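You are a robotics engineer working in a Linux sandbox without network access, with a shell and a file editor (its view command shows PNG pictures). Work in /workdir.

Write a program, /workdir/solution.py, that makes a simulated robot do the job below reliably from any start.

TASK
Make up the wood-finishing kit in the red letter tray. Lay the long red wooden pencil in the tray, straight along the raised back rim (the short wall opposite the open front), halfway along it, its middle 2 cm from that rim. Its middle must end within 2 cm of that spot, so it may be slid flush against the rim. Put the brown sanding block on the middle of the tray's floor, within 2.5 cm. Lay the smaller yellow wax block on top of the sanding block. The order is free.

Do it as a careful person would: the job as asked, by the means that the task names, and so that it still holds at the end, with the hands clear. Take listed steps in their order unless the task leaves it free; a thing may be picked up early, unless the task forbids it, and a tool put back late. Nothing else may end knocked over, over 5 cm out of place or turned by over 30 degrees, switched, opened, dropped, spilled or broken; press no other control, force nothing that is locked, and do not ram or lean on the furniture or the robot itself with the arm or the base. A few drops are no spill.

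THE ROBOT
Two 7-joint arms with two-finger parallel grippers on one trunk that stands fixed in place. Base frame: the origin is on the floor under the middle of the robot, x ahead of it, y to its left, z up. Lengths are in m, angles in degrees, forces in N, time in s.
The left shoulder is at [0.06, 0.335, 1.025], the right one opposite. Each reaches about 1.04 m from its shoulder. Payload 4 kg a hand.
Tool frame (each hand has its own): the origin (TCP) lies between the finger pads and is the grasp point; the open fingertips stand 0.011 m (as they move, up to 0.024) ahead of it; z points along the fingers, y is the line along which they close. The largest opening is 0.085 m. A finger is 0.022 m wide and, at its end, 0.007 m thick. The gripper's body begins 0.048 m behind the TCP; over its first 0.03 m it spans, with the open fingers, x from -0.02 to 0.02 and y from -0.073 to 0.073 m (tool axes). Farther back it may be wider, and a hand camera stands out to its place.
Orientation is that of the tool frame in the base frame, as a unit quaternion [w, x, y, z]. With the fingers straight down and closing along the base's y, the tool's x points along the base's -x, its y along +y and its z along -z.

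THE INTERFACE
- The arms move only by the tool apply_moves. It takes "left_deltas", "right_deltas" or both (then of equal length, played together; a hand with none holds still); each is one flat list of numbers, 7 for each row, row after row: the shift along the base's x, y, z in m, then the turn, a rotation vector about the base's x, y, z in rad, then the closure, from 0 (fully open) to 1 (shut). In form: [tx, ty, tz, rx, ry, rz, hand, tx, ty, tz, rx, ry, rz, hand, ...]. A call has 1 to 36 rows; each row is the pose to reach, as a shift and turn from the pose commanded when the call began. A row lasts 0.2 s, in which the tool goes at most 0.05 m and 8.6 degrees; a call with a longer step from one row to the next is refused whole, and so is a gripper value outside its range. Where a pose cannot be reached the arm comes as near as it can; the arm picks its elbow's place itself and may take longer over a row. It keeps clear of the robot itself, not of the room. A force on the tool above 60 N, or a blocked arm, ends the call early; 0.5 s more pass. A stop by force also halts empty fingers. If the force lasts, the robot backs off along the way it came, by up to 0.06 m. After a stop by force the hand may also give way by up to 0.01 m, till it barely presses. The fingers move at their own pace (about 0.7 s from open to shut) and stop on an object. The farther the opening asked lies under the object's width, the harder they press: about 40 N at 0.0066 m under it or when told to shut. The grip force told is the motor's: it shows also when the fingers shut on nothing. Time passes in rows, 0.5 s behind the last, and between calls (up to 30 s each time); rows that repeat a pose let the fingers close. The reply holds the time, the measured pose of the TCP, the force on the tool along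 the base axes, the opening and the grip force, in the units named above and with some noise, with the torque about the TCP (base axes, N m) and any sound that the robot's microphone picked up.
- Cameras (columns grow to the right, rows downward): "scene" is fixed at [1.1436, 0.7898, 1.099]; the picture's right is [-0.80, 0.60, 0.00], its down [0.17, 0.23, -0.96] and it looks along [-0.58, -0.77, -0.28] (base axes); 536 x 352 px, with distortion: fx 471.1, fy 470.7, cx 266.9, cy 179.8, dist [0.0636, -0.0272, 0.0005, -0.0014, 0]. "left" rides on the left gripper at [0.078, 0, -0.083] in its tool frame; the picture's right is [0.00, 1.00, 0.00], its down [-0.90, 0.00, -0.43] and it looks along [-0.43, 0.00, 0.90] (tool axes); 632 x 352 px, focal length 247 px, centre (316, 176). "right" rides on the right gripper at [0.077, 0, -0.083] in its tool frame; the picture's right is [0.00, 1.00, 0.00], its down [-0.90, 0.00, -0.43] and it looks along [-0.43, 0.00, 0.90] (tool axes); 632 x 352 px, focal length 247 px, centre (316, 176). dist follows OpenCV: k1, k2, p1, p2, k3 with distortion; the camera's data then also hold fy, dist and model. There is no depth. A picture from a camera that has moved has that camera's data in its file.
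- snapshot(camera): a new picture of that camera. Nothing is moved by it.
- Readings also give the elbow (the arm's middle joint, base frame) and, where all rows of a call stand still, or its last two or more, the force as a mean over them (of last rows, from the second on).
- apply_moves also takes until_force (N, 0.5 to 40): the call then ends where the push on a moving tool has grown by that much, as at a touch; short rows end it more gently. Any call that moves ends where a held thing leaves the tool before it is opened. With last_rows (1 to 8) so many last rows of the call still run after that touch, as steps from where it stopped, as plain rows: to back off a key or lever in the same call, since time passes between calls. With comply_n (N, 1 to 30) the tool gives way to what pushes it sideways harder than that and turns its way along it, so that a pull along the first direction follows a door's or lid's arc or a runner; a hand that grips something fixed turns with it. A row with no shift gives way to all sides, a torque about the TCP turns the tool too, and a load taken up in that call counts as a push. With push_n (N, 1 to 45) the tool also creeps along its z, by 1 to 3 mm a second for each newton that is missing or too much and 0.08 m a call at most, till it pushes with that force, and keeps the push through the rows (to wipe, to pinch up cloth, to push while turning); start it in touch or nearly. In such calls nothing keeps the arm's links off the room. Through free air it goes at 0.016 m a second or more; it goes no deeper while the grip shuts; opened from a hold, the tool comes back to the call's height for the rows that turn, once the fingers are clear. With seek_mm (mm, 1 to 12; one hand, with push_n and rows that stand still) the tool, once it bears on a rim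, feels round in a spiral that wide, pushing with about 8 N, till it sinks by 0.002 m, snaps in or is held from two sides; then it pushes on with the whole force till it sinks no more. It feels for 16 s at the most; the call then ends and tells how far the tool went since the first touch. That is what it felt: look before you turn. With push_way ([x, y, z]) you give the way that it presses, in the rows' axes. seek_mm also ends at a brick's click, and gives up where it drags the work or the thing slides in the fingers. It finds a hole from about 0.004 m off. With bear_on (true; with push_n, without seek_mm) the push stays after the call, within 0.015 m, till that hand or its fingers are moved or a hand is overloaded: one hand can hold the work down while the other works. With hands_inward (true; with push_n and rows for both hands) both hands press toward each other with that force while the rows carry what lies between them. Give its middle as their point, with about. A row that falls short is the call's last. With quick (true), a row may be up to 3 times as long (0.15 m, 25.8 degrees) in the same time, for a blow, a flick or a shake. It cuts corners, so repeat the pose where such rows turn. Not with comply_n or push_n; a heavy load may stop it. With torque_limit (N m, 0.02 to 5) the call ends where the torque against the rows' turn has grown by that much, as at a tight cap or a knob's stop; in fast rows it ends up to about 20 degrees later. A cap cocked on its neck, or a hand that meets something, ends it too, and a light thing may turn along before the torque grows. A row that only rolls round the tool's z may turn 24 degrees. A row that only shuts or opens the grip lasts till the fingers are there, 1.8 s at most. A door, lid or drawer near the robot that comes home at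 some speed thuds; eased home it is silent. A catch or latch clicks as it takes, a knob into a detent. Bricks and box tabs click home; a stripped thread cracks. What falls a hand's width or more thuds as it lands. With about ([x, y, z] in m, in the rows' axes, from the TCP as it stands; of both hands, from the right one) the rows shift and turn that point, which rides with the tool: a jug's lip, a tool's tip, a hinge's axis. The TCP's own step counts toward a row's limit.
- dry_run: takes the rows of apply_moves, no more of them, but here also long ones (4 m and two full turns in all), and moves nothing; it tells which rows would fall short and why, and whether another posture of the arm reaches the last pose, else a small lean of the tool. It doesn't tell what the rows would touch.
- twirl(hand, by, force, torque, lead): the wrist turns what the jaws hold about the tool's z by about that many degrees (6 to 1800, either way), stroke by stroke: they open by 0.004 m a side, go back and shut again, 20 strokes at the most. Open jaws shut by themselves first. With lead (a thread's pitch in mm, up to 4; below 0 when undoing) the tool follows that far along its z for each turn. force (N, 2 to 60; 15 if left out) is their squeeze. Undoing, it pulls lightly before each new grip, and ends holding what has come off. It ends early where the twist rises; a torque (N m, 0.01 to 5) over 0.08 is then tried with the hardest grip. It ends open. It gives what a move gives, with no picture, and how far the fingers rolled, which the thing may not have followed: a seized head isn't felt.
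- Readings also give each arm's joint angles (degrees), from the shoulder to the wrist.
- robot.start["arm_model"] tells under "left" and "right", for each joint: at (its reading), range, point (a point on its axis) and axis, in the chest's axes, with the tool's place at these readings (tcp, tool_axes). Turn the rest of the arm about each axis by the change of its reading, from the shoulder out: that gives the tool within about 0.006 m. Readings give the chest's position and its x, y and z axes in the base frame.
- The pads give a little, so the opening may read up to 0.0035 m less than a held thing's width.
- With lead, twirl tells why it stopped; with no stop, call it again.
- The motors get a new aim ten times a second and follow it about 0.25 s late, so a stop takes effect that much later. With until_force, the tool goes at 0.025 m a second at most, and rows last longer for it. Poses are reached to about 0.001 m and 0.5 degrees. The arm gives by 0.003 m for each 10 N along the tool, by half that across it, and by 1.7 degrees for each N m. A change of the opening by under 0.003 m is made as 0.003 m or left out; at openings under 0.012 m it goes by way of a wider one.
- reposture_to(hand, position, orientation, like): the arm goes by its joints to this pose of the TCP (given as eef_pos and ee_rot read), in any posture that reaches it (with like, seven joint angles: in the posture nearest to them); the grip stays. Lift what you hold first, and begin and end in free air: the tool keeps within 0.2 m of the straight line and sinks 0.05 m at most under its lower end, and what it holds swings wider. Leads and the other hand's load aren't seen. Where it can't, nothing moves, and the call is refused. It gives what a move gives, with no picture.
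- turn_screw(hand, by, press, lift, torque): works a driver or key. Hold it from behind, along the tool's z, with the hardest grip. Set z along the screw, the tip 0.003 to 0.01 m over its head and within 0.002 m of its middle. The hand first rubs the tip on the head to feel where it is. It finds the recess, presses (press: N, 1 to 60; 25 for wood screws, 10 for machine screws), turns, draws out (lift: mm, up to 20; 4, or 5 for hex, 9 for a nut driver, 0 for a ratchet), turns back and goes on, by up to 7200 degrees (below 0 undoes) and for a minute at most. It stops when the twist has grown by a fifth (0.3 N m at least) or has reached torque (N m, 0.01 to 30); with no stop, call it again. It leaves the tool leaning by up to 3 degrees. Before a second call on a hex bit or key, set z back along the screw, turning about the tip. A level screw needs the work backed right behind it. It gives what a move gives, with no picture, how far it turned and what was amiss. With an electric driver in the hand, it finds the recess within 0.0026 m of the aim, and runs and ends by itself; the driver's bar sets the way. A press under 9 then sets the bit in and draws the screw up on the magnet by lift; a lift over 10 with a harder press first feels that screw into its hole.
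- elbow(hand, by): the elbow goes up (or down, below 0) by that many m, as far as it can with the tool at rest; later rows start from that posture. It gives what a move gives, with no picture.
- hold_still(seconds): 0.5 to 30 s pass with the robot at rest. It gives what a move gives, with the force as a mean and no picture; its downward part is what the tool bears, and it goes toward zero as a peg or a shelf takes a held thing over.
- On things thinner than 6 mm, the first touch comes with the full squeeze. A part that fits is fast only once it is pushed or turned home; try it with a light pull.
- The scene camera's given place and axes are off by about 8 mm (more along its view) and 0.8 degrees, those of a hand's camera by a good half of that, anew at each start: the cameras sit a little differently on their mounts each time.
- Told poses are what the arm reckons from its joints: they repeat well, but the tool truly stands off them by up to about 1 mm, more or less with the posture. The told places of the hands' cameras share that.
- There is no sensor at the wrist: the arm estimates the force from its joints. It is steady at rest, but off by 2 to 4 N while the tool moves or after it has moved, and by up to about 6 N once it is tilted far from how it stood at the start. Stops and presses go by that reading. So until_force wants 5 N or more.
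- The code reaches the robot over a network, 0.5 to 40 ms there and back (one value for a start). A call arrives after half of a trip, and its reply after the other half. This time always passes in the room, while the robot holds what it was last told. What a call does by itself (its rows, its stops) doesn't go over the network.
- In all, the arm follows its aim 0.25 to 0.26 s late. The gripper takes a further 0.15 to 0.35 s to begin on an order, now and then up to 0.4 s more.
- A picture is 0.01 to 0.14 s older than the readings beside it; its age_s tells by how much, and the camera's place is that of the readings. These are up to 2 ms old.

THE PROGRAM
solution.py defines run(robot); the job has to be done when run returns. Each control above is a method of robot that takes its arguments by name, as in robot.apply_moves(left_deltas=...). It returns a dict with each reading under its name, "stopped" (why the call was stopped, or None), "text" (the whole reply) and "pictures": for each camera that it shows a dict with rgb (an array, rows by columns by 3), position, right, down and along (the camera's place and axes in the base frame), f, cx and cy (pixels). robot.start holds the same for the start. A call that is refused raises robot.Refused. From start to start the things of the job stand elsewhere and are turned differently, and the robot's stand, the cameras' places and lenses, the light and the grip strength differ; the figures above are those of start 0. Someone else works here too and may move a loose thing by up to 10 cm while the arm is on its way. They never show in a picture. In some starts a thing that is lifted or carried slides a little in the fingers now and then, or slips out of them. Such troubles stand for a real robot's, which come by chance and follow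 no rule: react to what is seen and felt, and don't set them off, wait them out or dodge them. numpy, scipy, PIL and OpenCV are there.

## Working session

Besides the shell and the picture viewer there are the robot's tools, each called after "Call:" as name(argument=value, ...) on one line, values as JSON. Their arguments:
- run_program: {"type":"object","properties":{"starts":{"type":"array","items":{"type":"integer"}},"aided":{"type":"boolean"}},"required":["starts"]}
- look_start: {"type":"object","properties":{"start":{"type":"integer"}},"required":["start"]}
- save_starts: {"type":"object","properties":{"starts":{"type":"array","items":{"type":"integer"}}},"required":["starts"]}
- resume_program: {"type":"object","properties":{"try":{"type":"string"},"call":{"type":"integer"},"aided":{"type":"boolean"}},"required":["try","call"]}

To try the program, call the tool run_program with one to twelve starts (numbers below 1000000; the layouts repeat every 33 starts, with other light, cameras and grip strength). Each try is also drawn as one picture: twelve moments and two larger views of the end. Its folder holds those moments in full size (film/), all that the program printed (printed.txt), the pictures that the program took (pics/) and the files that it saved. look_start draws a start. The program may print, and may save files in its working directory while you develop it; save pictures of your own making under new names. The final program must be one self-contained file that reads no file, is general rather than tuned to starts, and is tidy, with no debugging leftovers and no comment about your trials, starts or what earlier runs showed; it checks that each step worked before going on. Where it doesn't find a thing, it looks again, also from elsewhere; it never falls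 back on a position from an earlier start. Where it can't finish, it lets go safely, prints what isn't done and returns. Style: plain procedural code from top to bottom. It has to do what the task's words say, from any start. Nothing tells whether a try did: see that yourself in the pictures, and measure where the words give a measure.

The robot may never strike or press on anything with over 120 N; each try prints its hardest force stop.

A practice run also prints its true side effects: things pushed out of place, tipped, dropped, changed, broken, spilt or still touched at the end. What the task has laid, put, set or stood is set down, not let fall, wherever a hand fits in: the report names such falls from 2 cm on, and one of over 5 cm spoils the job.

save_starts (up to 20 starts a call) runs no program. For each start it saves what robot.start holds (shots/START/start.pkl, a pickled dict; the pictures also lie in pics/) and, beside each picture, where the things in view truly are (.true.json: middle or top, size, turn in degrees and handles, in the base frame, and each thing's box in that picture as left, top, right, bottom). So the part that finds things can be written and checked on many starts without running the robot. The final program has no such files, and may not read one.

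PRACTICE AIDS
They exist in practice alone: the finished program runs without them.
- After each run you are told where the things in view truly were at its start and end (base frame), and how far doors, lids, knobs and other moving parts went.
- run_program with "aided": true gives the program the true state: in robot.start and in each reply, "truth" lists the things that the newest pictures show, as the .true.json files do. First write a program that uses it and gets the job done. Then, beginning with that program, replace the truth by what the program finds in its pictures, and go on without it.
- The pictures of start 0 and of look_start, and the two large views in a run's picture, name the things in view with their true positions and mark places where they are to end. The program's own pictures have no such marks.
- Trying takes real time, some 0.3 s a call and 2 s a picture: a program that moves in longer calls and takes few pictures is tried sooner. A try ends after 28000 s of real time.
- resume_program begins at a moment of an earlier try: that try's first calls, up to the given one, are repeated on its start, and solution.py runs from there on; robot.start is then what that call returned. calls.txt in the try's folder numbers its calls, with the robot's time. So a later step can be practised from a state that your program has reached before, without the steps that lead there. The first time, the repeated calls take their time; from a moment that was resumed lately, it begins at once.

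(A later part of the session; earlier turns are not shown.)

```bash
cd /workdir && ls && cat mk.sh && wc -l parts/* && cat parts/a_head.py parts/d_job.py
```

```text
bshow.py
calls.py
caltest.py
ctest.py
data.py
ed.py
hist.py
lib.py
mk.sh
mont.py
parts
pics
plantest.py
ptest.py
rtest.py
runs
shots
show.py
solution.py
start0
tab.py
tr.py
trace.py
v
vshow.py
cd /workdir; (cat parts/a_head.py parts/b?_*.py parts/c_plan.py parts/d_job.py; echo; echo "DBG=[]") > lib.py
cat lib.py parts/devwrap.py > solution.py
  173 parts/a_head.py
   50 parts/aided_job.py
  108 parts/b1_cam.py
  275 parts/b2_fit.py
  133 parts/b3_pencil.py
   50 parts/b4_bench.py
  259 parts/c_plan.py
  263 parts/d_job.py
   56 parts/devwrap.py
   63 parts/exp.py
 1430 total
"""Makes up the wood-finishing kit: pencil, sanding block and wax block into the letter tray."""
import functools
import itertools

import cv2
import numpy as np
from scipy.ndimage import map_coordinates
from scipy.optimize import least_squares, minimize
from scipy.spatial.transform import Rotation

PENCIL, SANDER, WAX = "pencil", "sanding block", "wax block"
SIZE = {PENCIL: np.array([0.172, 0.0075, 0.0075]),
        SANDER: np.array([0.110, 0.062, 0.030]),
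        WAX: np.array([0.080, 0.050, 0.022])}
TABLE = 0.74                                  # height of the bench top
TRAY = np.array([0.33, 0.24, 0.066])          # inside the walls; its x runs from the open front to the back rim
FLOOR = 0.004                                 # thickness of the tray's floor
STUB = 0.028                                  # length of the wall stubs beside the open front
PENCIL_SPOT = 0.149                           # from the tray's middle: 2 cm short of the back rim
TOLERANCE = {PENCIL: 0.017, SANDER: 0.018, WAX: 0.014}
MOST_TRIES = 14                               # for each thing
CLEAR_HEIGHT = TABLE + 0.115                  # with the TCP here, the fingers pass over the tray's walls
LOOKOUTS = ((-0.14, 0.26, 0.33), (-0.09, 0.05, 0.27), (-0.06, 0.38, 0.25), (-0.22, 0.16, 0.25))  # from the tray

SIDE = {"left": 1, "right": -1}
SHOULDER = np.array([0.06, 0.335, 1.025])
WRIST_BACK = 0.31                             # from the TCP back to the wrist's centre
WRIST_REACH = 0.724                           # from the shoulder to the wrist's centre, at most
OPEN = 0.085
UP = np.array([0.0, 0.0, 1.0])
FINGERS_DOWN = np.diag([-1.0, 1.0, -1.0])


# ---------------------------------------------------------------- geometry
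# A pose is a pair: position and rotation matrix. A box is a pose and a size.

def turn(vector):
    return Rotation.from_rotvec(vector).as_matrix()


def turn_about(axis, degrees):
    return turn(np.eye(3)[axis] * np.radians(degrees))


def unit(vector):
    return vector / max(np.linalg.norm(vector), 1e-9)


def level(vector):
    return unit(vector * [1, 1, 0])


def heading(vector):
    return np.degrees(np.arctan2(vector[1], vector[0]))


def line_angle(a, b):
    """Angle between two undirected lines, in degrees."""
    return np.degrees(np.arccos(min(1.0, abs(unit(a) @ unit(b)))))


def corners(box):
    middle, axes, size = box
    return middle + (np.array(list(itertools.product((-0.5, 0.5), repeat=3))) * size) @ axes.T


def top_face(box):
    """The face of a box that looks most nearly up, as a thin box."""
    middle, axes, size = box
    upward = np.arange(3) == np.argmax(np.abs(axes[2]))
    return middle + axes @ (upward * np.sign(axes[2]) * size / 2), axes, np.where(upward, 0.0002, size)


def lies_flat(pose):
    return abs(pose[1][2, 2]) > np.cos(np.radians(10))


def stands_up(pose):
    return abs(pose[1][2, 2]) < 0.3


def box_distance(points, box):
    middle, axes, size = box
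    beyond = np.abs((points - middle) @ axes) - size / 2
    return np.linalg.norm(np.maximum(beyond, 0), axis=-1) + np.minimum(beyond.max(axis=-1), 0)


def tray_boxes(tray, wall=0.003):
    """Floor, side walls, back wall and front stubs. The tray's position is the middle of its underside."""
    length, width, height = TRAY
    end, side = (length + wall) / 2, (width + wall) / 2
    parts = [((0, 0, FLOOR / 2), (length + 2 * wall, width + 2 * wall, FLOOR))]
    parts += [((0, sign * side, height / 2), (length + 2 * wall, wall, height)) for sign in (1, -1)]
    parts += [((end, 0, height / 2), (wall, width + 2 * wall, height))]
    parts += [((-end, sign * (side - STUB / 2), height / 2), (wall, STUB, height)) for sign in (1, -1)]
    return [(tray[0] + tray[1] @ middle, tray[1], np.array(size)) for middle, size in parts]


def over_tray(tray, points, margin=0.0):
    return np.all(np.abs(((points - tray[0]) @ tray[1])[..., :2]) < TRAY[:2] / 2 + margin, axis=-1)


def ground_height(tray, point):
    return TABLE + FLOOR * over_tray(tray, point)


# ---------------------------------------------------------------- moving the arms

def tool_pose(job, hand):
    w, x, y, z = job["readings"][hand + "_ee_rot"]
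    return np.array(job["readings"][hand + "_eef_pos"]), Rotation.from_quat([x, y, z, w]).as_matrix()


def grip_width(job, hand):
    return job["readings"][hand + "_grip_width"]


def lean_and_spin(hand, axes):
    """Splits an orientation into a lean from the vertical and a spin, counted the way the wrist has room."""
    pivot = np.cross(-UP, axes[:, 2])
    lean = unit(pivot) * np.arctan2(np.linalg.norm(pivot), -axes[2, 2])
    spin = SIDE[hand] * heading((turn(-lean) @ axes @ FINGERS_DOWN)[:, 0])
    return lean, (spin + 40) % 360 - 40


def orientation(hand, lean, spin):
    return turn(lean) @ turn_about(2, SIDE[hand] * spin) @ FINGERS_DOWN


def wrist_distance(hand, pose):
    return np.linalg.norm(pose[0] - WRIST_BACK * pose[1][:, 2] - SHOULDER * [1, SIDE[hand], 1])


def move(job, hand, poses, opening, step=0.04, **options):
    """Takes the tool through the poses, by `step` metres a row. Returns False if it was stopped."""
    path = []
    before = tool_pose(job, hand)
    for pose in poses:
        (lean0, spin0), (lean1, spin1) = lean_and_spin(hand, before[1]), lean_and_spin(hand, pose[1])
        degrees = np.degrees(np.linalg.norm(lean1 - lean0)) + abs(spin1 - spin0)
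        count = int(np.ceil(max(np.linalg.norm(pose[0] - before[0]) / step, degrees / 8, 1)))
        for part in np.arange(1, count + 1) / count:
            path.append((before[0] + part * (pose[0] - before[0]),
                         orientation(hand, lean0 + part * (lean1 - lean0), spin0 + part * (spin1 - spin0))))
        before = pose
    closure = float(np.clip(1 - opening / OPEN, 0, 1))
    while path:
        position, axes = tool_pose(job, hand)
        rows = []
        while path and len(rows) < 36 and (not rows or np.linalg.norm(rows[-1][3:6]) < 2.9):
            pose = path.pop(0)
            rows.append([*(pose[0] - position), *Rotation.from_matrix(pose[1] @ axes.T).as_rotvec(), closure])
        job["readings"] = job["robot"].apply_moves(**{hand + "_deltas": np.ravel(rows).tolist()}, **options)
        if job["readings"]["stopped"]:
            return False
    return True


def shifted(pose, offset):
    return pose[0] + offset, pose[1]


def at_height(pose, height):
    return shifted(pose, UP * (height - pose[0][2]))


def shift(job, hand, offset, opening, step=0.04, **options):
    return move(job, hand, [shifted(tool_pose(job, hand), offset)], opening, step, **options)


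def set_grip(job, hand, opening):
    move(job, hand, [tool_pose(job, hand)] * 3, opening)


# ---------------------------------------------------------------- looking over the bench

def go_to_lookout(job, hand, lookout=LOOKOUTS[0]):
    """Raises the hand clear of everything and takes it to where its camera looks down on the bench."""
    here = tool_pose(job, hand)
    position = job["middle"] + np.array(lookout) * [1, SIDE[hand], 1]
    if np.linalg.norm(position - here[0]) > 0.02:
        there = (position, orientation(hand, np.radians([0, -35, 0]), 180))
        move(job, hand, [at_height(here, max(here[0][2], TABLE + 0.16)), there, there], OPEN)


def get_bearings(job):
    """Finds the tray and sets the cameras' places right. Returns False if there is no tray to be seen."""
    views = [make_view(job, hand, job["robot"].start["pictures"][hand]) for hand in SIDE]
    job["tray"] = find_tray(views)
    for lookout in LOOKOUTS:
        if job["tray"] is not None:
            job["middle"] = job["tray"][0]
        for hand in SIDE:
            go_to_lookout(job, hand, lookout)
            views.append(look(job, hand))
            go_to_lookout(job, hand)
        job["tray"] = find_tray(views)
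        if job["tray"] is not None:
            align_cameras(job, views)
            job["middle"] = job["tray"][0]
            return True
    return False


def locate(job, views):
    """Finds the tray and the three things in these views; a thing that isn't seen becomes None."""
    tray, job["things"] = find_tray(views), dict.fromkeys(SIZE)
    if tray is None:
        return
    job["tray"] = tray
    map_bench(job, views)
    for name in (SANDER, WAX):
        job["things"][name] = find_block(job, name, views)
    job["things"][PENCIL] = find_pencil(job, views)
    map_clutter(job, views)


def survey(job, thorough=False):
    """Finds the tray and the three things. Where one is missing or doesn't lie flat, it looks from elsewhere too."""
    views = []
    for hand in SIDE:
        go_to_lookout(job, hand)
    for count, lookout in enumerate(LOOKOUTS):
        for hand in SIDE:
            go_to_lookout(job, hand, lookout)
            views.append(look(job, hand))
            go_to_lookout(job, hand)
        locate(job, views)
        poses = job["things"].values()
        if all(pose is not None for pose in poses) and (count > 0 or not thorough and all(map(lies_flat, poses))):
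            return


def look_closely(job, hand, name):
    """The thing's pose as the hand sees it from just above, or None if it no longer lies about there."""
    view, pose = look(job, hand), job["things"][name]
    seen = close_pencil(job, view, pose) if name == PENCIL else close_block(job, name, view, pose)
    if seen is None or np.linalg.norm(seen[0] - pose[0]) > 0.012 or line_angle(seen[1][:, 0], pose[1][:, 0]) > 10:
        return None
    return seen


def in_place(job, name):
    pose = job["things"][name]
    if pose is None or name == WAX and job["things"][SANDER] is None:
        return False
    position, axes = goal_pose(job, name)
    straight = name != PENCIL or line_angle(pose[1][:, 0], axes[:, 0]) < 6
    return lies_flat(pose) and straight and np.linalg.norm(pose[0] - position) < TOLERANCE[name]


# ---------------------------------------------------------------- handling the things

def backed_off(pose, distance):
    """The pose drawn upward without the pads' moving across their own plane."""
    closing = pose[1][:, 1]
    return shifted(pose, unit(UP - closing * closing[2]) * distance)


def come_down(job, hand, pose, opening):
    """Goes over a pose and feels its way down to it. Returns False if it doesn't get there."""
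    height = max(pose[0][2], CLEAR_HEIGHT)
    return (move(job, hand, [at_height(pose, height + 0.05), at_height(pose, height)], opening)
            and move(job, hand, [pose], opening, 0.005, until_force=8)
            and np.linalg.norm(tool_pose(job, hand)[0] - pose[0]) < 0.008)


def touch_down(job, hand, depth, opening):
    """Lowers the hand slowly till it bears on something. Returns False if it meets nothing."""
    return not shift(job, hand, -UP * depth, opening, 0.002, until_force=6)


def withdraw(job, hand, opening):
    """Draws the fingers back along themselves, then up."""
    here = tool_pose(job, hand)
    back = shifted(here, UP * 0.005 - here[1][:, 2] * 0.03)
    move(job, hand, [back, at_height(back, max(back[0][2], CLEAR_HEIGHT))], opening, 0.012)


def holds(job, plan):
    return abs(grip_width(job, plan["hand"]) - plan["width"]) < 0.004 + 0.05 * plan["width"]


def take(job, name, plan, trust_survey):
    """Grasps a thing. Returns what went wrong, or None."""
    hand, opening = plan["hand"], plan["opening"]
    hover = max(SIZE[name][2] + 0.01, 0.02)
    if not come_down(job, hand, backed_off(grasp_pose(name, job["things"][name], plan, plan["roll"]), hover), opening):
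        return "the way down to it is barred"
    seen = look_closely(job, hand, name)
    if seen is None and not trust_survey:
        return "it no longer lies where it was seen"
    grasp = grasp_pose(name, seen or job["things"][name], plan, plan["roll"])
    by_touch = name == PENCIL and on_ground(job["things"][name])
    way_in = [backed_off(grasp, hover - 0.003), backed_off(grasp, 0.002 * by_touch)]
    if not move(job, hand, way_in, opening, 0.004, until_force=8):
        return "the fingers met something"
    if by_touch:
        opening = release_opening(name, plan)
        set_grip(job, hand, opening)
        if not touch_down(job, hand, 0.02, opening):
            return "the fingers found no ground"
        shift(job, hand, UP * 0.0012, opening)
    set_grip(job, hand, 0)
    if not holds(job, plan):
        set_grip(job, hand, opening)
        return "the fingers didn't close on it"
    return None


def carry_path(job, name, plan):
    """Poses that take the held thing over the walls to just above its place."""
    here, put = tool_pose(job, plan["hand"]), plan["put"]
    thing = corners((*job["things"][name], SIZE[name]))
    sweep = np.linspace(thing, thing + put[0] - here[0], 30) * [1, 1, 0]
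    tops = [corners(box)[:, 2].max() for box in obstacles(job, *load(job, name))
            if box_distance(sweep + UP * box[0][2], box).min() < (0.005 if name == PENCIL else 0.025)]
    underside = max(tops + [TABLE + FLOOR]) + 0.015
    raised = shifted(here, UP * max(underside - thing[:, 2].min(), 0.012))
    height = max(raised[0][2], put[0][2] + underside - goal_pose(job, name)[0][2] + SIZE[name][2] / 2)
    if name != PENCIL:
        return [at_height(here, height), at_height(put, height)]
    along = job["tray"][1][:, 0]
    entry = shifted(put, -along * np.clip((put[0] - here[0]) @ along, 0.02, 0.24))
    if any(over_tray(job["tray"], pose[0]) for other, pose in job["things"].items() if pose and other != PENCIL):
        return [at_height(here, height), at_height(put, height)]
    return [at_height(here, height), at_height(entry, height), shifted(entry, UP * 0.015), shifted(put, UP * 0.012)]


def let_go(job, hand, opening, tilt=0):
    """Opens the fingers where the held thing has touched down, and withdraws."""
    eased = shifted(tool_pose(job, hand), UP * (0.001 + 0.005 * abs(np.sin(np.radians(tilt)))))
    move(job, hand, [eased] * 3, opening)
    withdraw(job, hand, opening)


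def transfer(job, name, plan, trust_survey):
    """Takes a thing up and sets it down in its place. Returns what went wrong, or None."""
    hand, opening = plan["hand"], release_opening(name, plan)
    trouble = take(job, name, plan, trust_survey)
    if trouble:
        withdraw(job, hand, plan["opening"])
        return trouble
    origin, path = tool_pose(job, hand), carry_path(job, name, plan)
    arrived = (move(job, hand, path, 0, 0.03) and holds(job, plan)
               and move(job, hand, [shifted(plan["put"], UP * 0.006)], 0, 0.005, until_force=8))
    if not holds(job, plan) or "left the tool" in (job["readings"]["stopped"] or ""):
        job["fallen"].add(name)
        withdraw(job, hand, plan["opening"])
        return "it slipped out of the fingers"
    if not arrived and np.linalg.norm(tool_pose(job, hand)[0] - plan["put"][0]) > 0.02:
        back = [at_height(tool_pose(job, hand), path[0][0][2]), path[0]]
        if move(job, hand, back, 0, 0.02):
            touch_down(job, hand, path[0][0][2] - origin[0][2] + 0.02, 0)
        let_go(job, hand, plan["opening"])
        return "its way is barred"
    if arrived:
        touch_down(job, hand, 0.05, 0)
    let_go(job, hand, opening, plan["tilt"])
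    job["fallen"].discard(name)
    return None


def slide(job, plan):
    """Slides a thing with the fingertips. Returns False if they couldn't get at it."""
    hand, opening, manner = plan["hand"], plan["opening"], plan["manner"]
    there = come_down(job, hand, shifted(plan["start"], UP * 0.015), opening) and touch_down(job, hand, 0.04, opening)
    if there and manner == "press":
        there = shift(job, hand, plan["stroke"], opening, 0.005, push_n=6, push_way=[0, 0, -1])
    elif there:
        start = shifted(tool_pose(job, hand), UP * 0.002)
        there = move(job, hand, [start, shifted(start, plan["stroke"])], opening, 0.005, until_force=10)
    shift(job, hand, UP * 0.012, opening, 0.004)
    withdraw(job, hand, opening)
    return there


def way_to_spot(job):
    """How the pencil can be swept on to its spot, if it lies short of that: a list of one direction and length."""
    position, axes = pose = job["things"][PENCIL]
    along, across = job["tray"][1].T[:2]
    offset = goal_pose(job, PENCIL)[0] - position
    skew = line_angle(axes[:, 0], across)
    lined_up = on_ground(pose) and skew < 30 and abs(offset @ across) < 0.012 and offset @ along < PENCIL_SPOT
    return [(along, offset @ along + 0.003)] if lined_up and (offset @ along > 0.007 or skew > 4) else []


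def work_on(job, name):
    """One try at a thing: it is put in its place, or, if it can't be grasped where it lies, slid."""
    position = job["things"][name][0]
    tries = sum(np.linalg.norm(position - spot) < 0.006 for spot in job["tried"][name])
    job["tried"][name].append(position)
    plan = plan_transfer(job, name) if tries % 3 < 2 else None
    if plan:
        trouble = transfer(job, name, plan, tries > 0)
        print(f"{name}: {trouble or 'set down'}")
        return trouble is None
    choices = way_to_spot(job) if name == PENCIL else []
    if in_place(job, name):
        job["fallen"].discard(name)
    else:
        choices += ways_to_free(job, name)
    plans = filter(None, (plan_slide(job, name, *choice) for choice in choices))
    plans = list(itertools.islice(plans, tries + 1))
    slid = bool(plans) and slide(job, plans[tries % len(plans)])
    print(f"{name}: can't be grasped where it lies; {'slid it' if slid else 'could not slide it'}")
    return False


# ---------------------------------------------------------------- the job

def next_thing(job):
    """The first thing that is out of place, or only fell into place, and can be worked on; or None."""
    sander, wax = job["things"][SANDER], job["things"][WAX]
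    order = [PENCIL, SANDER, WAX] if in_place(job, SANDER) else [PENCIL, SANDER]
    if sander and wax and lies_flat(sander):
        if gap_between((*goal_pose(job, SANDER), SIZE[SANDER]), [(*wax, SIZE[WAX])]) < 0.025:
            order = [PENCIL, WAX, SANDER]  # the wax block is in the sanding block's way
    for name in order:
        wanting = name in job["fallen"] or not in_place(job, name)
        if wanting and job["things"][name] and len(job["tried"][name]) < MOST_TRIES:
            return name
    return None


def run(robot):
    job = {"robot": robot, "readings": robot.start, "cameras": {}, "tray": None, "things": dict.fromkeys(SIZE),
           "middle": np.array([0.7, 0.0, TABLE]), "tried": {name: [] for name in SIZE}, "fallen": set()}
    if not get_bearings(job):
        print("Not done: the tray wasn't found.")
        return
    survey(job)
    while name := next_thing(job):
        survey(job, thorough=not work_on(job, name))
    undone = [name for name in SIZE if not in_place(job, name)]
    print("Not in place: " + ", ".join(undone) if undone else "The kit is made up.")
```

```bash
cd /workdir && cat parts/c_plan.py parts/devwrap.py
```

```text
# ---------------------------------------------------------------- choosing grasps

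def fingertip_reach(opening):
    """How far the fingertips stand ahead of the TCP; they swing forward as they close."""
    return np.sqrt(0.0575 ** 2 - (opening / 2 - 0.0055) ** 2) - 0.033


@functools.lru_cache(maxsize=None)
def hand_spheres(opening):
    """Fingers, links, palm, wrist and camera as spheres (x, y, z, radius) in the tool frame."""
    half, tip = opening / 2, fingertip_reach(opening)
    swing = 0.8 * (1 - opening / OPEN) - 0.12
    knuckle = (half + 0.0255, tip - 0.051)
    crank = (0.0306 + 0.0317 * np.cos(swing), -0.0835 + 0.0317 * np.sin(swing))
    bars = [((half + 0.004, tip - 0.004), (half + 0.004, tip - 0.036), 0.007, 0.0045),
            ((half + 0.007, tip - 0.01), (half + 0.008, tip - 0.04), 0.003, 0.005),
            ((half + 0.008, tip - 0.045), knuckle, 0.007, 0.0065),
            (knuckle, crank, 0.008, 0.0065),
            ((half + 0.0075, tip - 0.0445), (0.0132, -0.0775), 0.014, 0.006)]
    spheres = [(0, 0, z, 0.042) for z in np.arange(-0.105, -WRIST_BACK, -0.02)]
    spheres += [(0.083, 0, -0.094, 0.033), (0.05, 0, -0.12, 0.025)]
    for start, end, depth, radius in bars:
        spheres += [(x, sign * y, z, radius) for y, z in np.linspace(start, end, 7)
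                    for x in (-depth, 0, depth) for sign in (1, -1)]
    return np.array(spheres)


def obstacles(job, *ignored):
    """The tray's walls and the things of the kit, as boxes."""
    things = [(*pose, SIZE[name]) for name, pose in job["things"].items() if name not in ignored and pose is not None]
    return tray_boxes(job["tray"], 0.0075)[1:] + things


def load(job, name):
    """What moves when a thing is carried: the wax block rides on the sanding block, if it lies there."""
    sander, wax = job["things"][SANDER], job["things"][WAX]
    riding = name == SANDER and wax is not None and np.linalg.norm(wax[0] - sander[0] - UP * 0.026) < 0.02
    return (SANDER, WAX) if riding else (name,)


def gap_between(box, others):
    middle, axes, size = box
    points = middle + (np.array(list(itertools.product(np.linspace(-0.5, 0.5, 7), repeat=3))) * size) @ axes.T
    return min(box_distance(points, other).min() for other in others)


def idle_hand(job, hand):
    """A box round the other hand."""
    position, axes = tool_pose(job, "right" if hand == "left" else "left")
    return position + axes @ [0.03, 0, -0.17], axes, np.array([0.2, 0.17, 0.42])


def crowding(job, pose, opening, boxes):
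    """Cost of the hand's standing close to things in this pose; infinite where it would touch one."""
    spheres = hand_spheres(opening)
    points = pose[0] + spheres[:, :3] @ pose[1].T
    heights = points[:, 2] - spheres[:, 3] - ground_height(job["tray"], points)
    gap = min((box_distance(points, box) - spheres[:, 3]).min() for box in boxes)
    if gap < 0.001 or heights.min() < -0.001:
        return np.inf
    over_clutter = np.clip(1 - on_map(job["clear"], points) / 0.01, 0, 1) * np.clip(1 - heights / 0.1, 0, 1)
    return (max(0.0, 0.012 - gap) / 0.005) ** 2 + 8 * over_clutter.max()


def strain(hand, pose):
    """Cost of a pose for the arm; infinite where it is out of reach."""
    distance, spin = wrist_distance(hand, pose), lean_and_spin(hand, pose[1])[1]
    if not 0.3 < distance < WRIST_REACH or not 25 < spin < 275 or pose[1][2, 2] > -0.55:
        return np.inf
    return (max(0.0, distance - 0.69) / 0.02) ** 2 + (max(0.0, abs(spin - 135) - 60) / 50) ** 2


def hands_for(job, name):
    """The hands that need not reach across the tray for a thing."""
    return [hand for hand in SIDE if SIDE[hand] * (job["things"][name][0] - job["tray"][0])[1] > -TRAY[1] / 2]


def on_ground(pencil):
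    return lies_flat(pencil) and pencil[0][2] < TABLE + 0.014


def grasp_pose(name, pose, grasp, roll):
    """Tool pose that holds a thing lying in `pose`, rolled about the line that runs between the pads."""
    frame = pose[1] @ turn_about(2, grasp["spin"]) @ FINGERS_DOWN
    axes = frame @ turn_about(0, roll) @ turn_about(1, grasp["pitch"])
    below_middle = SIZE[name][2] / 2 - grasp["tip height"]
    pitch = np.radians(grasp["pitch"])
    beyond_middle = (below_middle - 0.011 * abs(np.sin(pitch))) / np.cos(pitch)
    lower_finger = (grasp["width"] / 2 + 0.0075) * abs(np.sin(np.radians(roll)))
    lift = lower_finger - below_middle * (1 - np.cos(np.radians(roll)))
    middle = pose[0] + frame @ [grasp["offset"], 0, -lift]
    return middle - axes[:, 2] * (fingertip_reach(grasp["width"]) - beyond_middle), axes


@functools.lru_cache(maxsize=None)
def grasp_choices(name, propped):
    """The ways to hold a thing, the plainest first. The fingertips can reach past a pencil that is propped up."""
    if name == PENCIL:
        spins, pitches, offsets = (0, 180), range(-20, 21, 5), np.arange(-4, 5) * 0.015
        tips, easy = (-0.005 if propped else 0.0005,), np.array([8, 0.03, 4, 0.004])
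    else:
        spins, pitches, offsets = (0, 90, 180, 270), range(-42, 43, 6), np.arange(-2, 3) * SIZE[name][0] / 8
        tips, easy = (0.004, SIZE[name][2] / 2 - 0.001), np.array([24, 0.01, 5, 0.004])
    grasps = []
    for spin, pitch, offset, roll, tip in itertools.product(spins, pitches, offsets, range(-12, 13, 4), tips):
        endwise = spin % 180 != 0
        width = SIZE[name][0 if endwise else 1]
        bite = SIZE[name][2] - tip - (width + 0.0075) * abs(np.sin(np.radians(roll)))
        if width < OPEN - 0.004 and bite > SIZE[name][2] / 3:
            cost = 5 * endwise + np.sum((np.array([pitch, offset, roll, tip - tips[0]]) / easy) ** 2)
            grasps.append({"spin": spin, "pitch": pitch, "offset": offset, "roll": roll, "tip height": tip,
                           "width": width, "cost": cost})
    return sorted(grasps, key=lambda grasp: grasp["cost"])


def goal_pose(job, name, spin=0):
    """Where a thing belongs, turned by `spin` from the direction of the rim, the tray or the sanding block."""
    if name == WAX:
        base, axes = job["things"][SANDER]
        return base + UP * (SIZE[SANDER][2] + SIZE[WAX][2]) / 2, turn_about(2, heading(axes[:, 0]) + spin)
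    base, axes = job["tray"]
    if name == SANDER:
        return base + UP * (FLOOR + SIZE[SANDER][2] / 2), turn_about(2, spin) @ axes
    return base + axes @ [PENCIL_SPOT, 0, FLOOR + SIZE[PENCIL][2] / 2], turn_about(2, 90 + spin) @ axes


def put_pose(job, name, grasp, spin, roll):
    """Tool pose for setting a thing down; the pencil a little short, which leaves the fingers room at the rim."""
    short = job["tray"][1][:, 0] * 0.004 * (name == PENCIL)
    return grasp_pose(name, shifted(goal_pose(job, name, spin), -short), grasp, roll)


def release_opening(name, grasp):
    return min(OPEN, grasp["width"] + (0.009 if name == PENCIL else 0.018))


def best_take(job, hand, name, grasp):
    """Cost and opening for taking a thing up with this grasp; nothing else may come between the fingers."""
    pose = grasp_pose(name, job["things"][name], grasp, grasp["roll"])
    effort, best = strain(hand, pose), (np.inf, OPEN)
    for spare, tightness in ((0.024, 0), (0.012, 1), (0.008, 2.5)):
        if effort + tightness < best[0]:
            opening = min(OPEN, grasp["width"] + spare)
            boxes = obstacles(job, name) + [idle_hand(job, hand)]
            cost = effort + tightness + crowding(job, pose, opening, boxes)
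            if cost < best[0] and np.isfinite(crowding(job, shifted(pose, UP * 0.001), grasp["width"] + 0.004, boxes)):
                best = (cost, opening)
    return best


def best_put(job, hand, name, grasp):
    """Cost, spin and roll for setting a thing down with this grasp. Only the round pencil may change its roll."""
    boxes = obstacles(job, *load(job, name), SANDER if name == WAX else None) + [idle_hand(job, hand)]
    spins = (0, 180) if name == PENCIL else (0, 180, 90, 270)
    rolls = range(-50, 51, 5) if name == PENCIL else (grasp["roll"],)
    best = (np.inf, 0, 0)
    for spin, roll in itertools.product(spins, rolls):
        pose = put_pose(job, name, grasp, spin, roll)
        effort = strain(hand, pose) + (roll / 35) ** 2 + 4 * (spin % 180 != 0)
        if effort < best[0] and gap_between((*goal_pose(job, name, spin), SIZE[name]), boxes) > 0.003:
            best = min(best, (effort + crowding(job, pose, release_opening(name, grasp), boxes), spin, roll))
    return best


def plan_transfer(job, name):
    """The cheapest way to take a thing up and set it down in its place, or None."""
    limit, plan = 28, None
    for grasp, hand in itertools.product(grasp_choices(name, not on_ground(job["things"][name])), hands_for(job, name)):
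        if grasp["cost"] >= limit:
            break
        take_cost, opening = best_take(job, hand, name, grasp)
        if grasp["cost"] + take_cost < limit:
            put_cost, spin, roll = best_put(job, hand, name, grasp)
            if grasp["cost"] + take_cost + put_cost < limit:
                limit = grasp["cost"] + take_cost + put_cost
                plan = dict(grasp, hand=hand, opening=opening, put=put_pose(job, name, grasp, spin, roll), tilt=roll)
    DBG.append(('plan', limit))
    return plan


# ---------------------------------------------------------------- choosing how to slide what can't be grasped

def ways_to_free(job, name):
    """Directions and lengths by which a thing can slide to more room and easier reach, the best first."""
    position, axes = job["things"][name]
    if name == PENCIL:
        ways = [turn_about(2, angle) @ level(axes[:, 1]) for angle in range(0, 360, 90)]
    elif stands_up((position, axes)):
        ways = [sign * level(axes[:, 2]) for sign in (1, -1)]
    else:
        ways = [turn_about(2, angle) @ job["tray"][1][:, 0] for angle in range(0, 360, 30)]
    outline_points = np.array(list(itertools.product(np.linspace(-0.5, 0.5, 13), (-0.5, 0, 0.5), (-0.5, 0.5))))
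    points = (position + (outline_points * SIZE[name]) @ axes.T) * [1, 1, 0] + UP * (TABLE + 0.008)
    lengths = np.arange(0, 0.125, 0.005)
    found = []
    for way in ways:
        paths = points + lengths[:, None, None] * way
        middles = paths.mean(axis=1)
        gaps = [box_distance(paths, box).min(axis=1) for box in obstacles(job, name)]
        gaps += [on_map(job["clear"], paths).min(axis=1), on_map(job["inside edge"], middles) - 0.02]
        gaps = np.array(gaps)
        free = np.cumsum(np.any(gaps < np.minimum(gaps[:, :1], 0.008) - 0.003, axis=0)) == 0
        stretch = np.hypot(middles[:, 0] - SHOULDER[0], np.abs(middles[:, 1]) - SHOULDER[1])
        trouble = np.maximum(0.06 - gaps, 0).sum(axis=0) + np.maximum(stretch - 0.72, 0) + 0.2 * lengths
        trouble[~free | (lengths < 0.02)] = np.inf
        if np.isfinite(trouble.min()):
            found.append((trouble.min(), way, lengths[np.argmin(trouble)]))
    return [item[1:] for item in sorted(found, key=lambda item: item[0])]


def slide_contacts(job, name, way, length):
    """Where the fingertips may slide a thing from: cost, spot, line of the fingers, pitches, stroke and manner."""
    pose = position, axes = job["things"][name]
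    across = np.cross(UP, way)
    if name == PENCIL:
        skew = np.radians(line_angle(axes[:, 0], across))
        for along in (0, -0.025, 0.025, -0.05, 0.05):
            spot = position + axes[:, 0] * along
            if on_ground(pose) and skew < 0.6:
                behind = 0.022 + 0.04 * np.tan(skew)
                yield (100 * abs(along), spot - way * behind - UP * 0.003, across, (0, -42, 42),
                       length + behind - 0.012, "sweep")
            for ahead in (-0.005, 0.001, 0.005, 0.009):
                rolling = 1 + np.cos(skew)
                yield (12 + 100 * abs(along) + 300 * ahead, spot + way * ahead + UP * 0.002, level(axes[:, 0]),
                       (0, -12, 12), min(length * rolling, 0.06), "press")
        return
    top, _, size = top_face((*pose, SIZE[name]))
    normal = axes[:, np.argmin(size)]
    forward = way - normal * (way @ normal)
    places = [(6, 0.0, length), (8, 0.012, length)]
    if stands_up(pose):
        places.append((0, SIZE[name][2] / 2 + 0.003, 0.045))  # drawn by its leading edge, it lies down
    for (cost, ahead, stroke), line in itertools.product(places, (across, way, *job["tray"][1].T[:2])):
        if cost or line is across:
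            yield cost, top + ahead * forward, line, range(-36, 37, 12), stroke, "press"


def plan_slide(job, name, way, length):
    """The cheapest way to slide a thing with the fingertips, or None."""
    limit, plan = np.inf, None
    for hand, (cost, spot, line, pitches, stroke, manner) in itertools.product(
            hands_for(job, name), slide_contacts(job, name, way, length)):
        boxes = obstacles(job, name) + [idle_hand(job, hand)]
        opening = 0.06 if manner == "sweep" else 0.02
        for spin, pitch in itertools.product((0, 180), pitches):
            axes = turn_about(2, heading(line) + 90 + spin) @ FINGERS_DOWN @ turn_about(1, pitch)
            start = spot + UP * 0.011 * abs(axes[2, 0]) - axes[:, 2] * fingertip_reach(opening)
            total = cost + (pitch / 30) ** 2
            if total < limit:
                poses = [(start + way * part, axes) for part in np.linspace(0, stroke, 4)]
                total += max(strain(hand, pose) + crowding(job, pose, opening, boxes) for pose in poses)
            if total < limit:
                limit = total
                plan = {"hand": hand, "start": (start, axes), "stroke": way * stroke, "opening": opening,
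                        "manner": manner}
    return plan



_run = run
DROPS = {}
def run(robot):
    import pickle, types, sys
    global survey, move, plan_transfer, plan_slide
    log=[]; T={}
    NM={'pencil':PENCIL,'sanding block':SANDER,'beeswax block':WAX,'offcut tray':'tray'}
    def wrap(f,name):
        def g(**kw):
            r=f(**kw)
            e={k:v for k,v in r.items() if k!='pictures'}
            e['call']=name; e['kw']=kw; e['notes']=[]
            e['pictures']={c:{k:(cv2.imencode('.png',v)[1] if k=='rgb' else v) for k,v in p.items()} for c,p in r.get('pictures',{}).items()}
            log.append(e)
            for t in r.get('truth',[]):
                if t['name'] in NM: T[NM[t['name']]]=t
            return r
        return g
    _survey,_move,_pt,_ps=survey,move,plan_transfer,plan_slide
    def survey(job,**kw):
        i0=len(log); DBG.clear(); before=dict(job['things']); _survey(job,**kw)
        log[-1]['notes'].append(('survey',i0,dict(job['things'],tray=job['tray']),list(DBG),before))
    def plan_transfer(job,name):
        p=_pt(job,name); log[-1]['notes'].append(('plan',name,p,DBG[-1][1])); return p
    def plan_slide(job,name,*a):
        p=_ps(job,name,*a); log[-1]['notes'].append(('slide',name,p,a)); return p
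    rng=np.random.default_rng()
    def move(job,hand,poses,opening,step=0.04,**kw):
        f=sys._getframe(1)
        if f.f_code.co_name=='transfer' and poses is f.f_locals.get('path'):
            name=f.f_locals['name']
            if DROPS.get(name):
                kind=DROPS[name].pop(0)
                P=[tool_pose(job,hand)]+list(poses); S=[]
                for k in range(1,len(P)-1):
                    (l0,s0),(l1,s1)=lean_and_spin(hand,P[k][1]),lean_and_spin(hand,P[k+1][1])
                    for u in np.arange(0,1,0.003/max(np.linalg.norm(P[k][0]-P[k+1][0]),0.003)):
                        S.append((k,(P[k][0]+u*(P[k+1][0]-P[k][0]),orientation(hand,l0+u*(l1-l0),s0+u*(s1-s0)))))
                if kind=='wall': S=[x for x in S if abs(abs(x[1][0][1]-job['tray'][0][1])-0.125)<0.055] or S
                if kind=='end': S=S[-35:]
                k,p=S[rng.integers(len(S))]
                _move(job,hand,P[1:k+1]+[p],0,step); _move(job,hand,[tool_pose(job,hand)]*2,min(OPEN,grip_width(job,hand)+0.012))
                job['readings']['stopped']='test: left the tool'; log[-1]['notes'].append(('print','TEST DROP'))
                return False
        return _move(job,hand,poses,opening,step,**kw)
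    import builtins
    def pr(*a):
        log[-1]['notes'].append(('print',' '.join(map(str,a))))
        if not a[0].startswith(tuple(SIZE)): builtins.print(*a)
    globals()['print']=pr
    w=types.SimpleNamespace(start=robot.start,Refused=robot.Refused,**{n:wrap(getattr(robot,n),n) for n in ('apply_moves','snapshot','hold_still','reposture_to','dry_run','elbow')})
    wrap(lambda:robot.start,'start')()
    try: _run(w)
    finally: pickle.dump(log,open('log.pkl','wb'))
```

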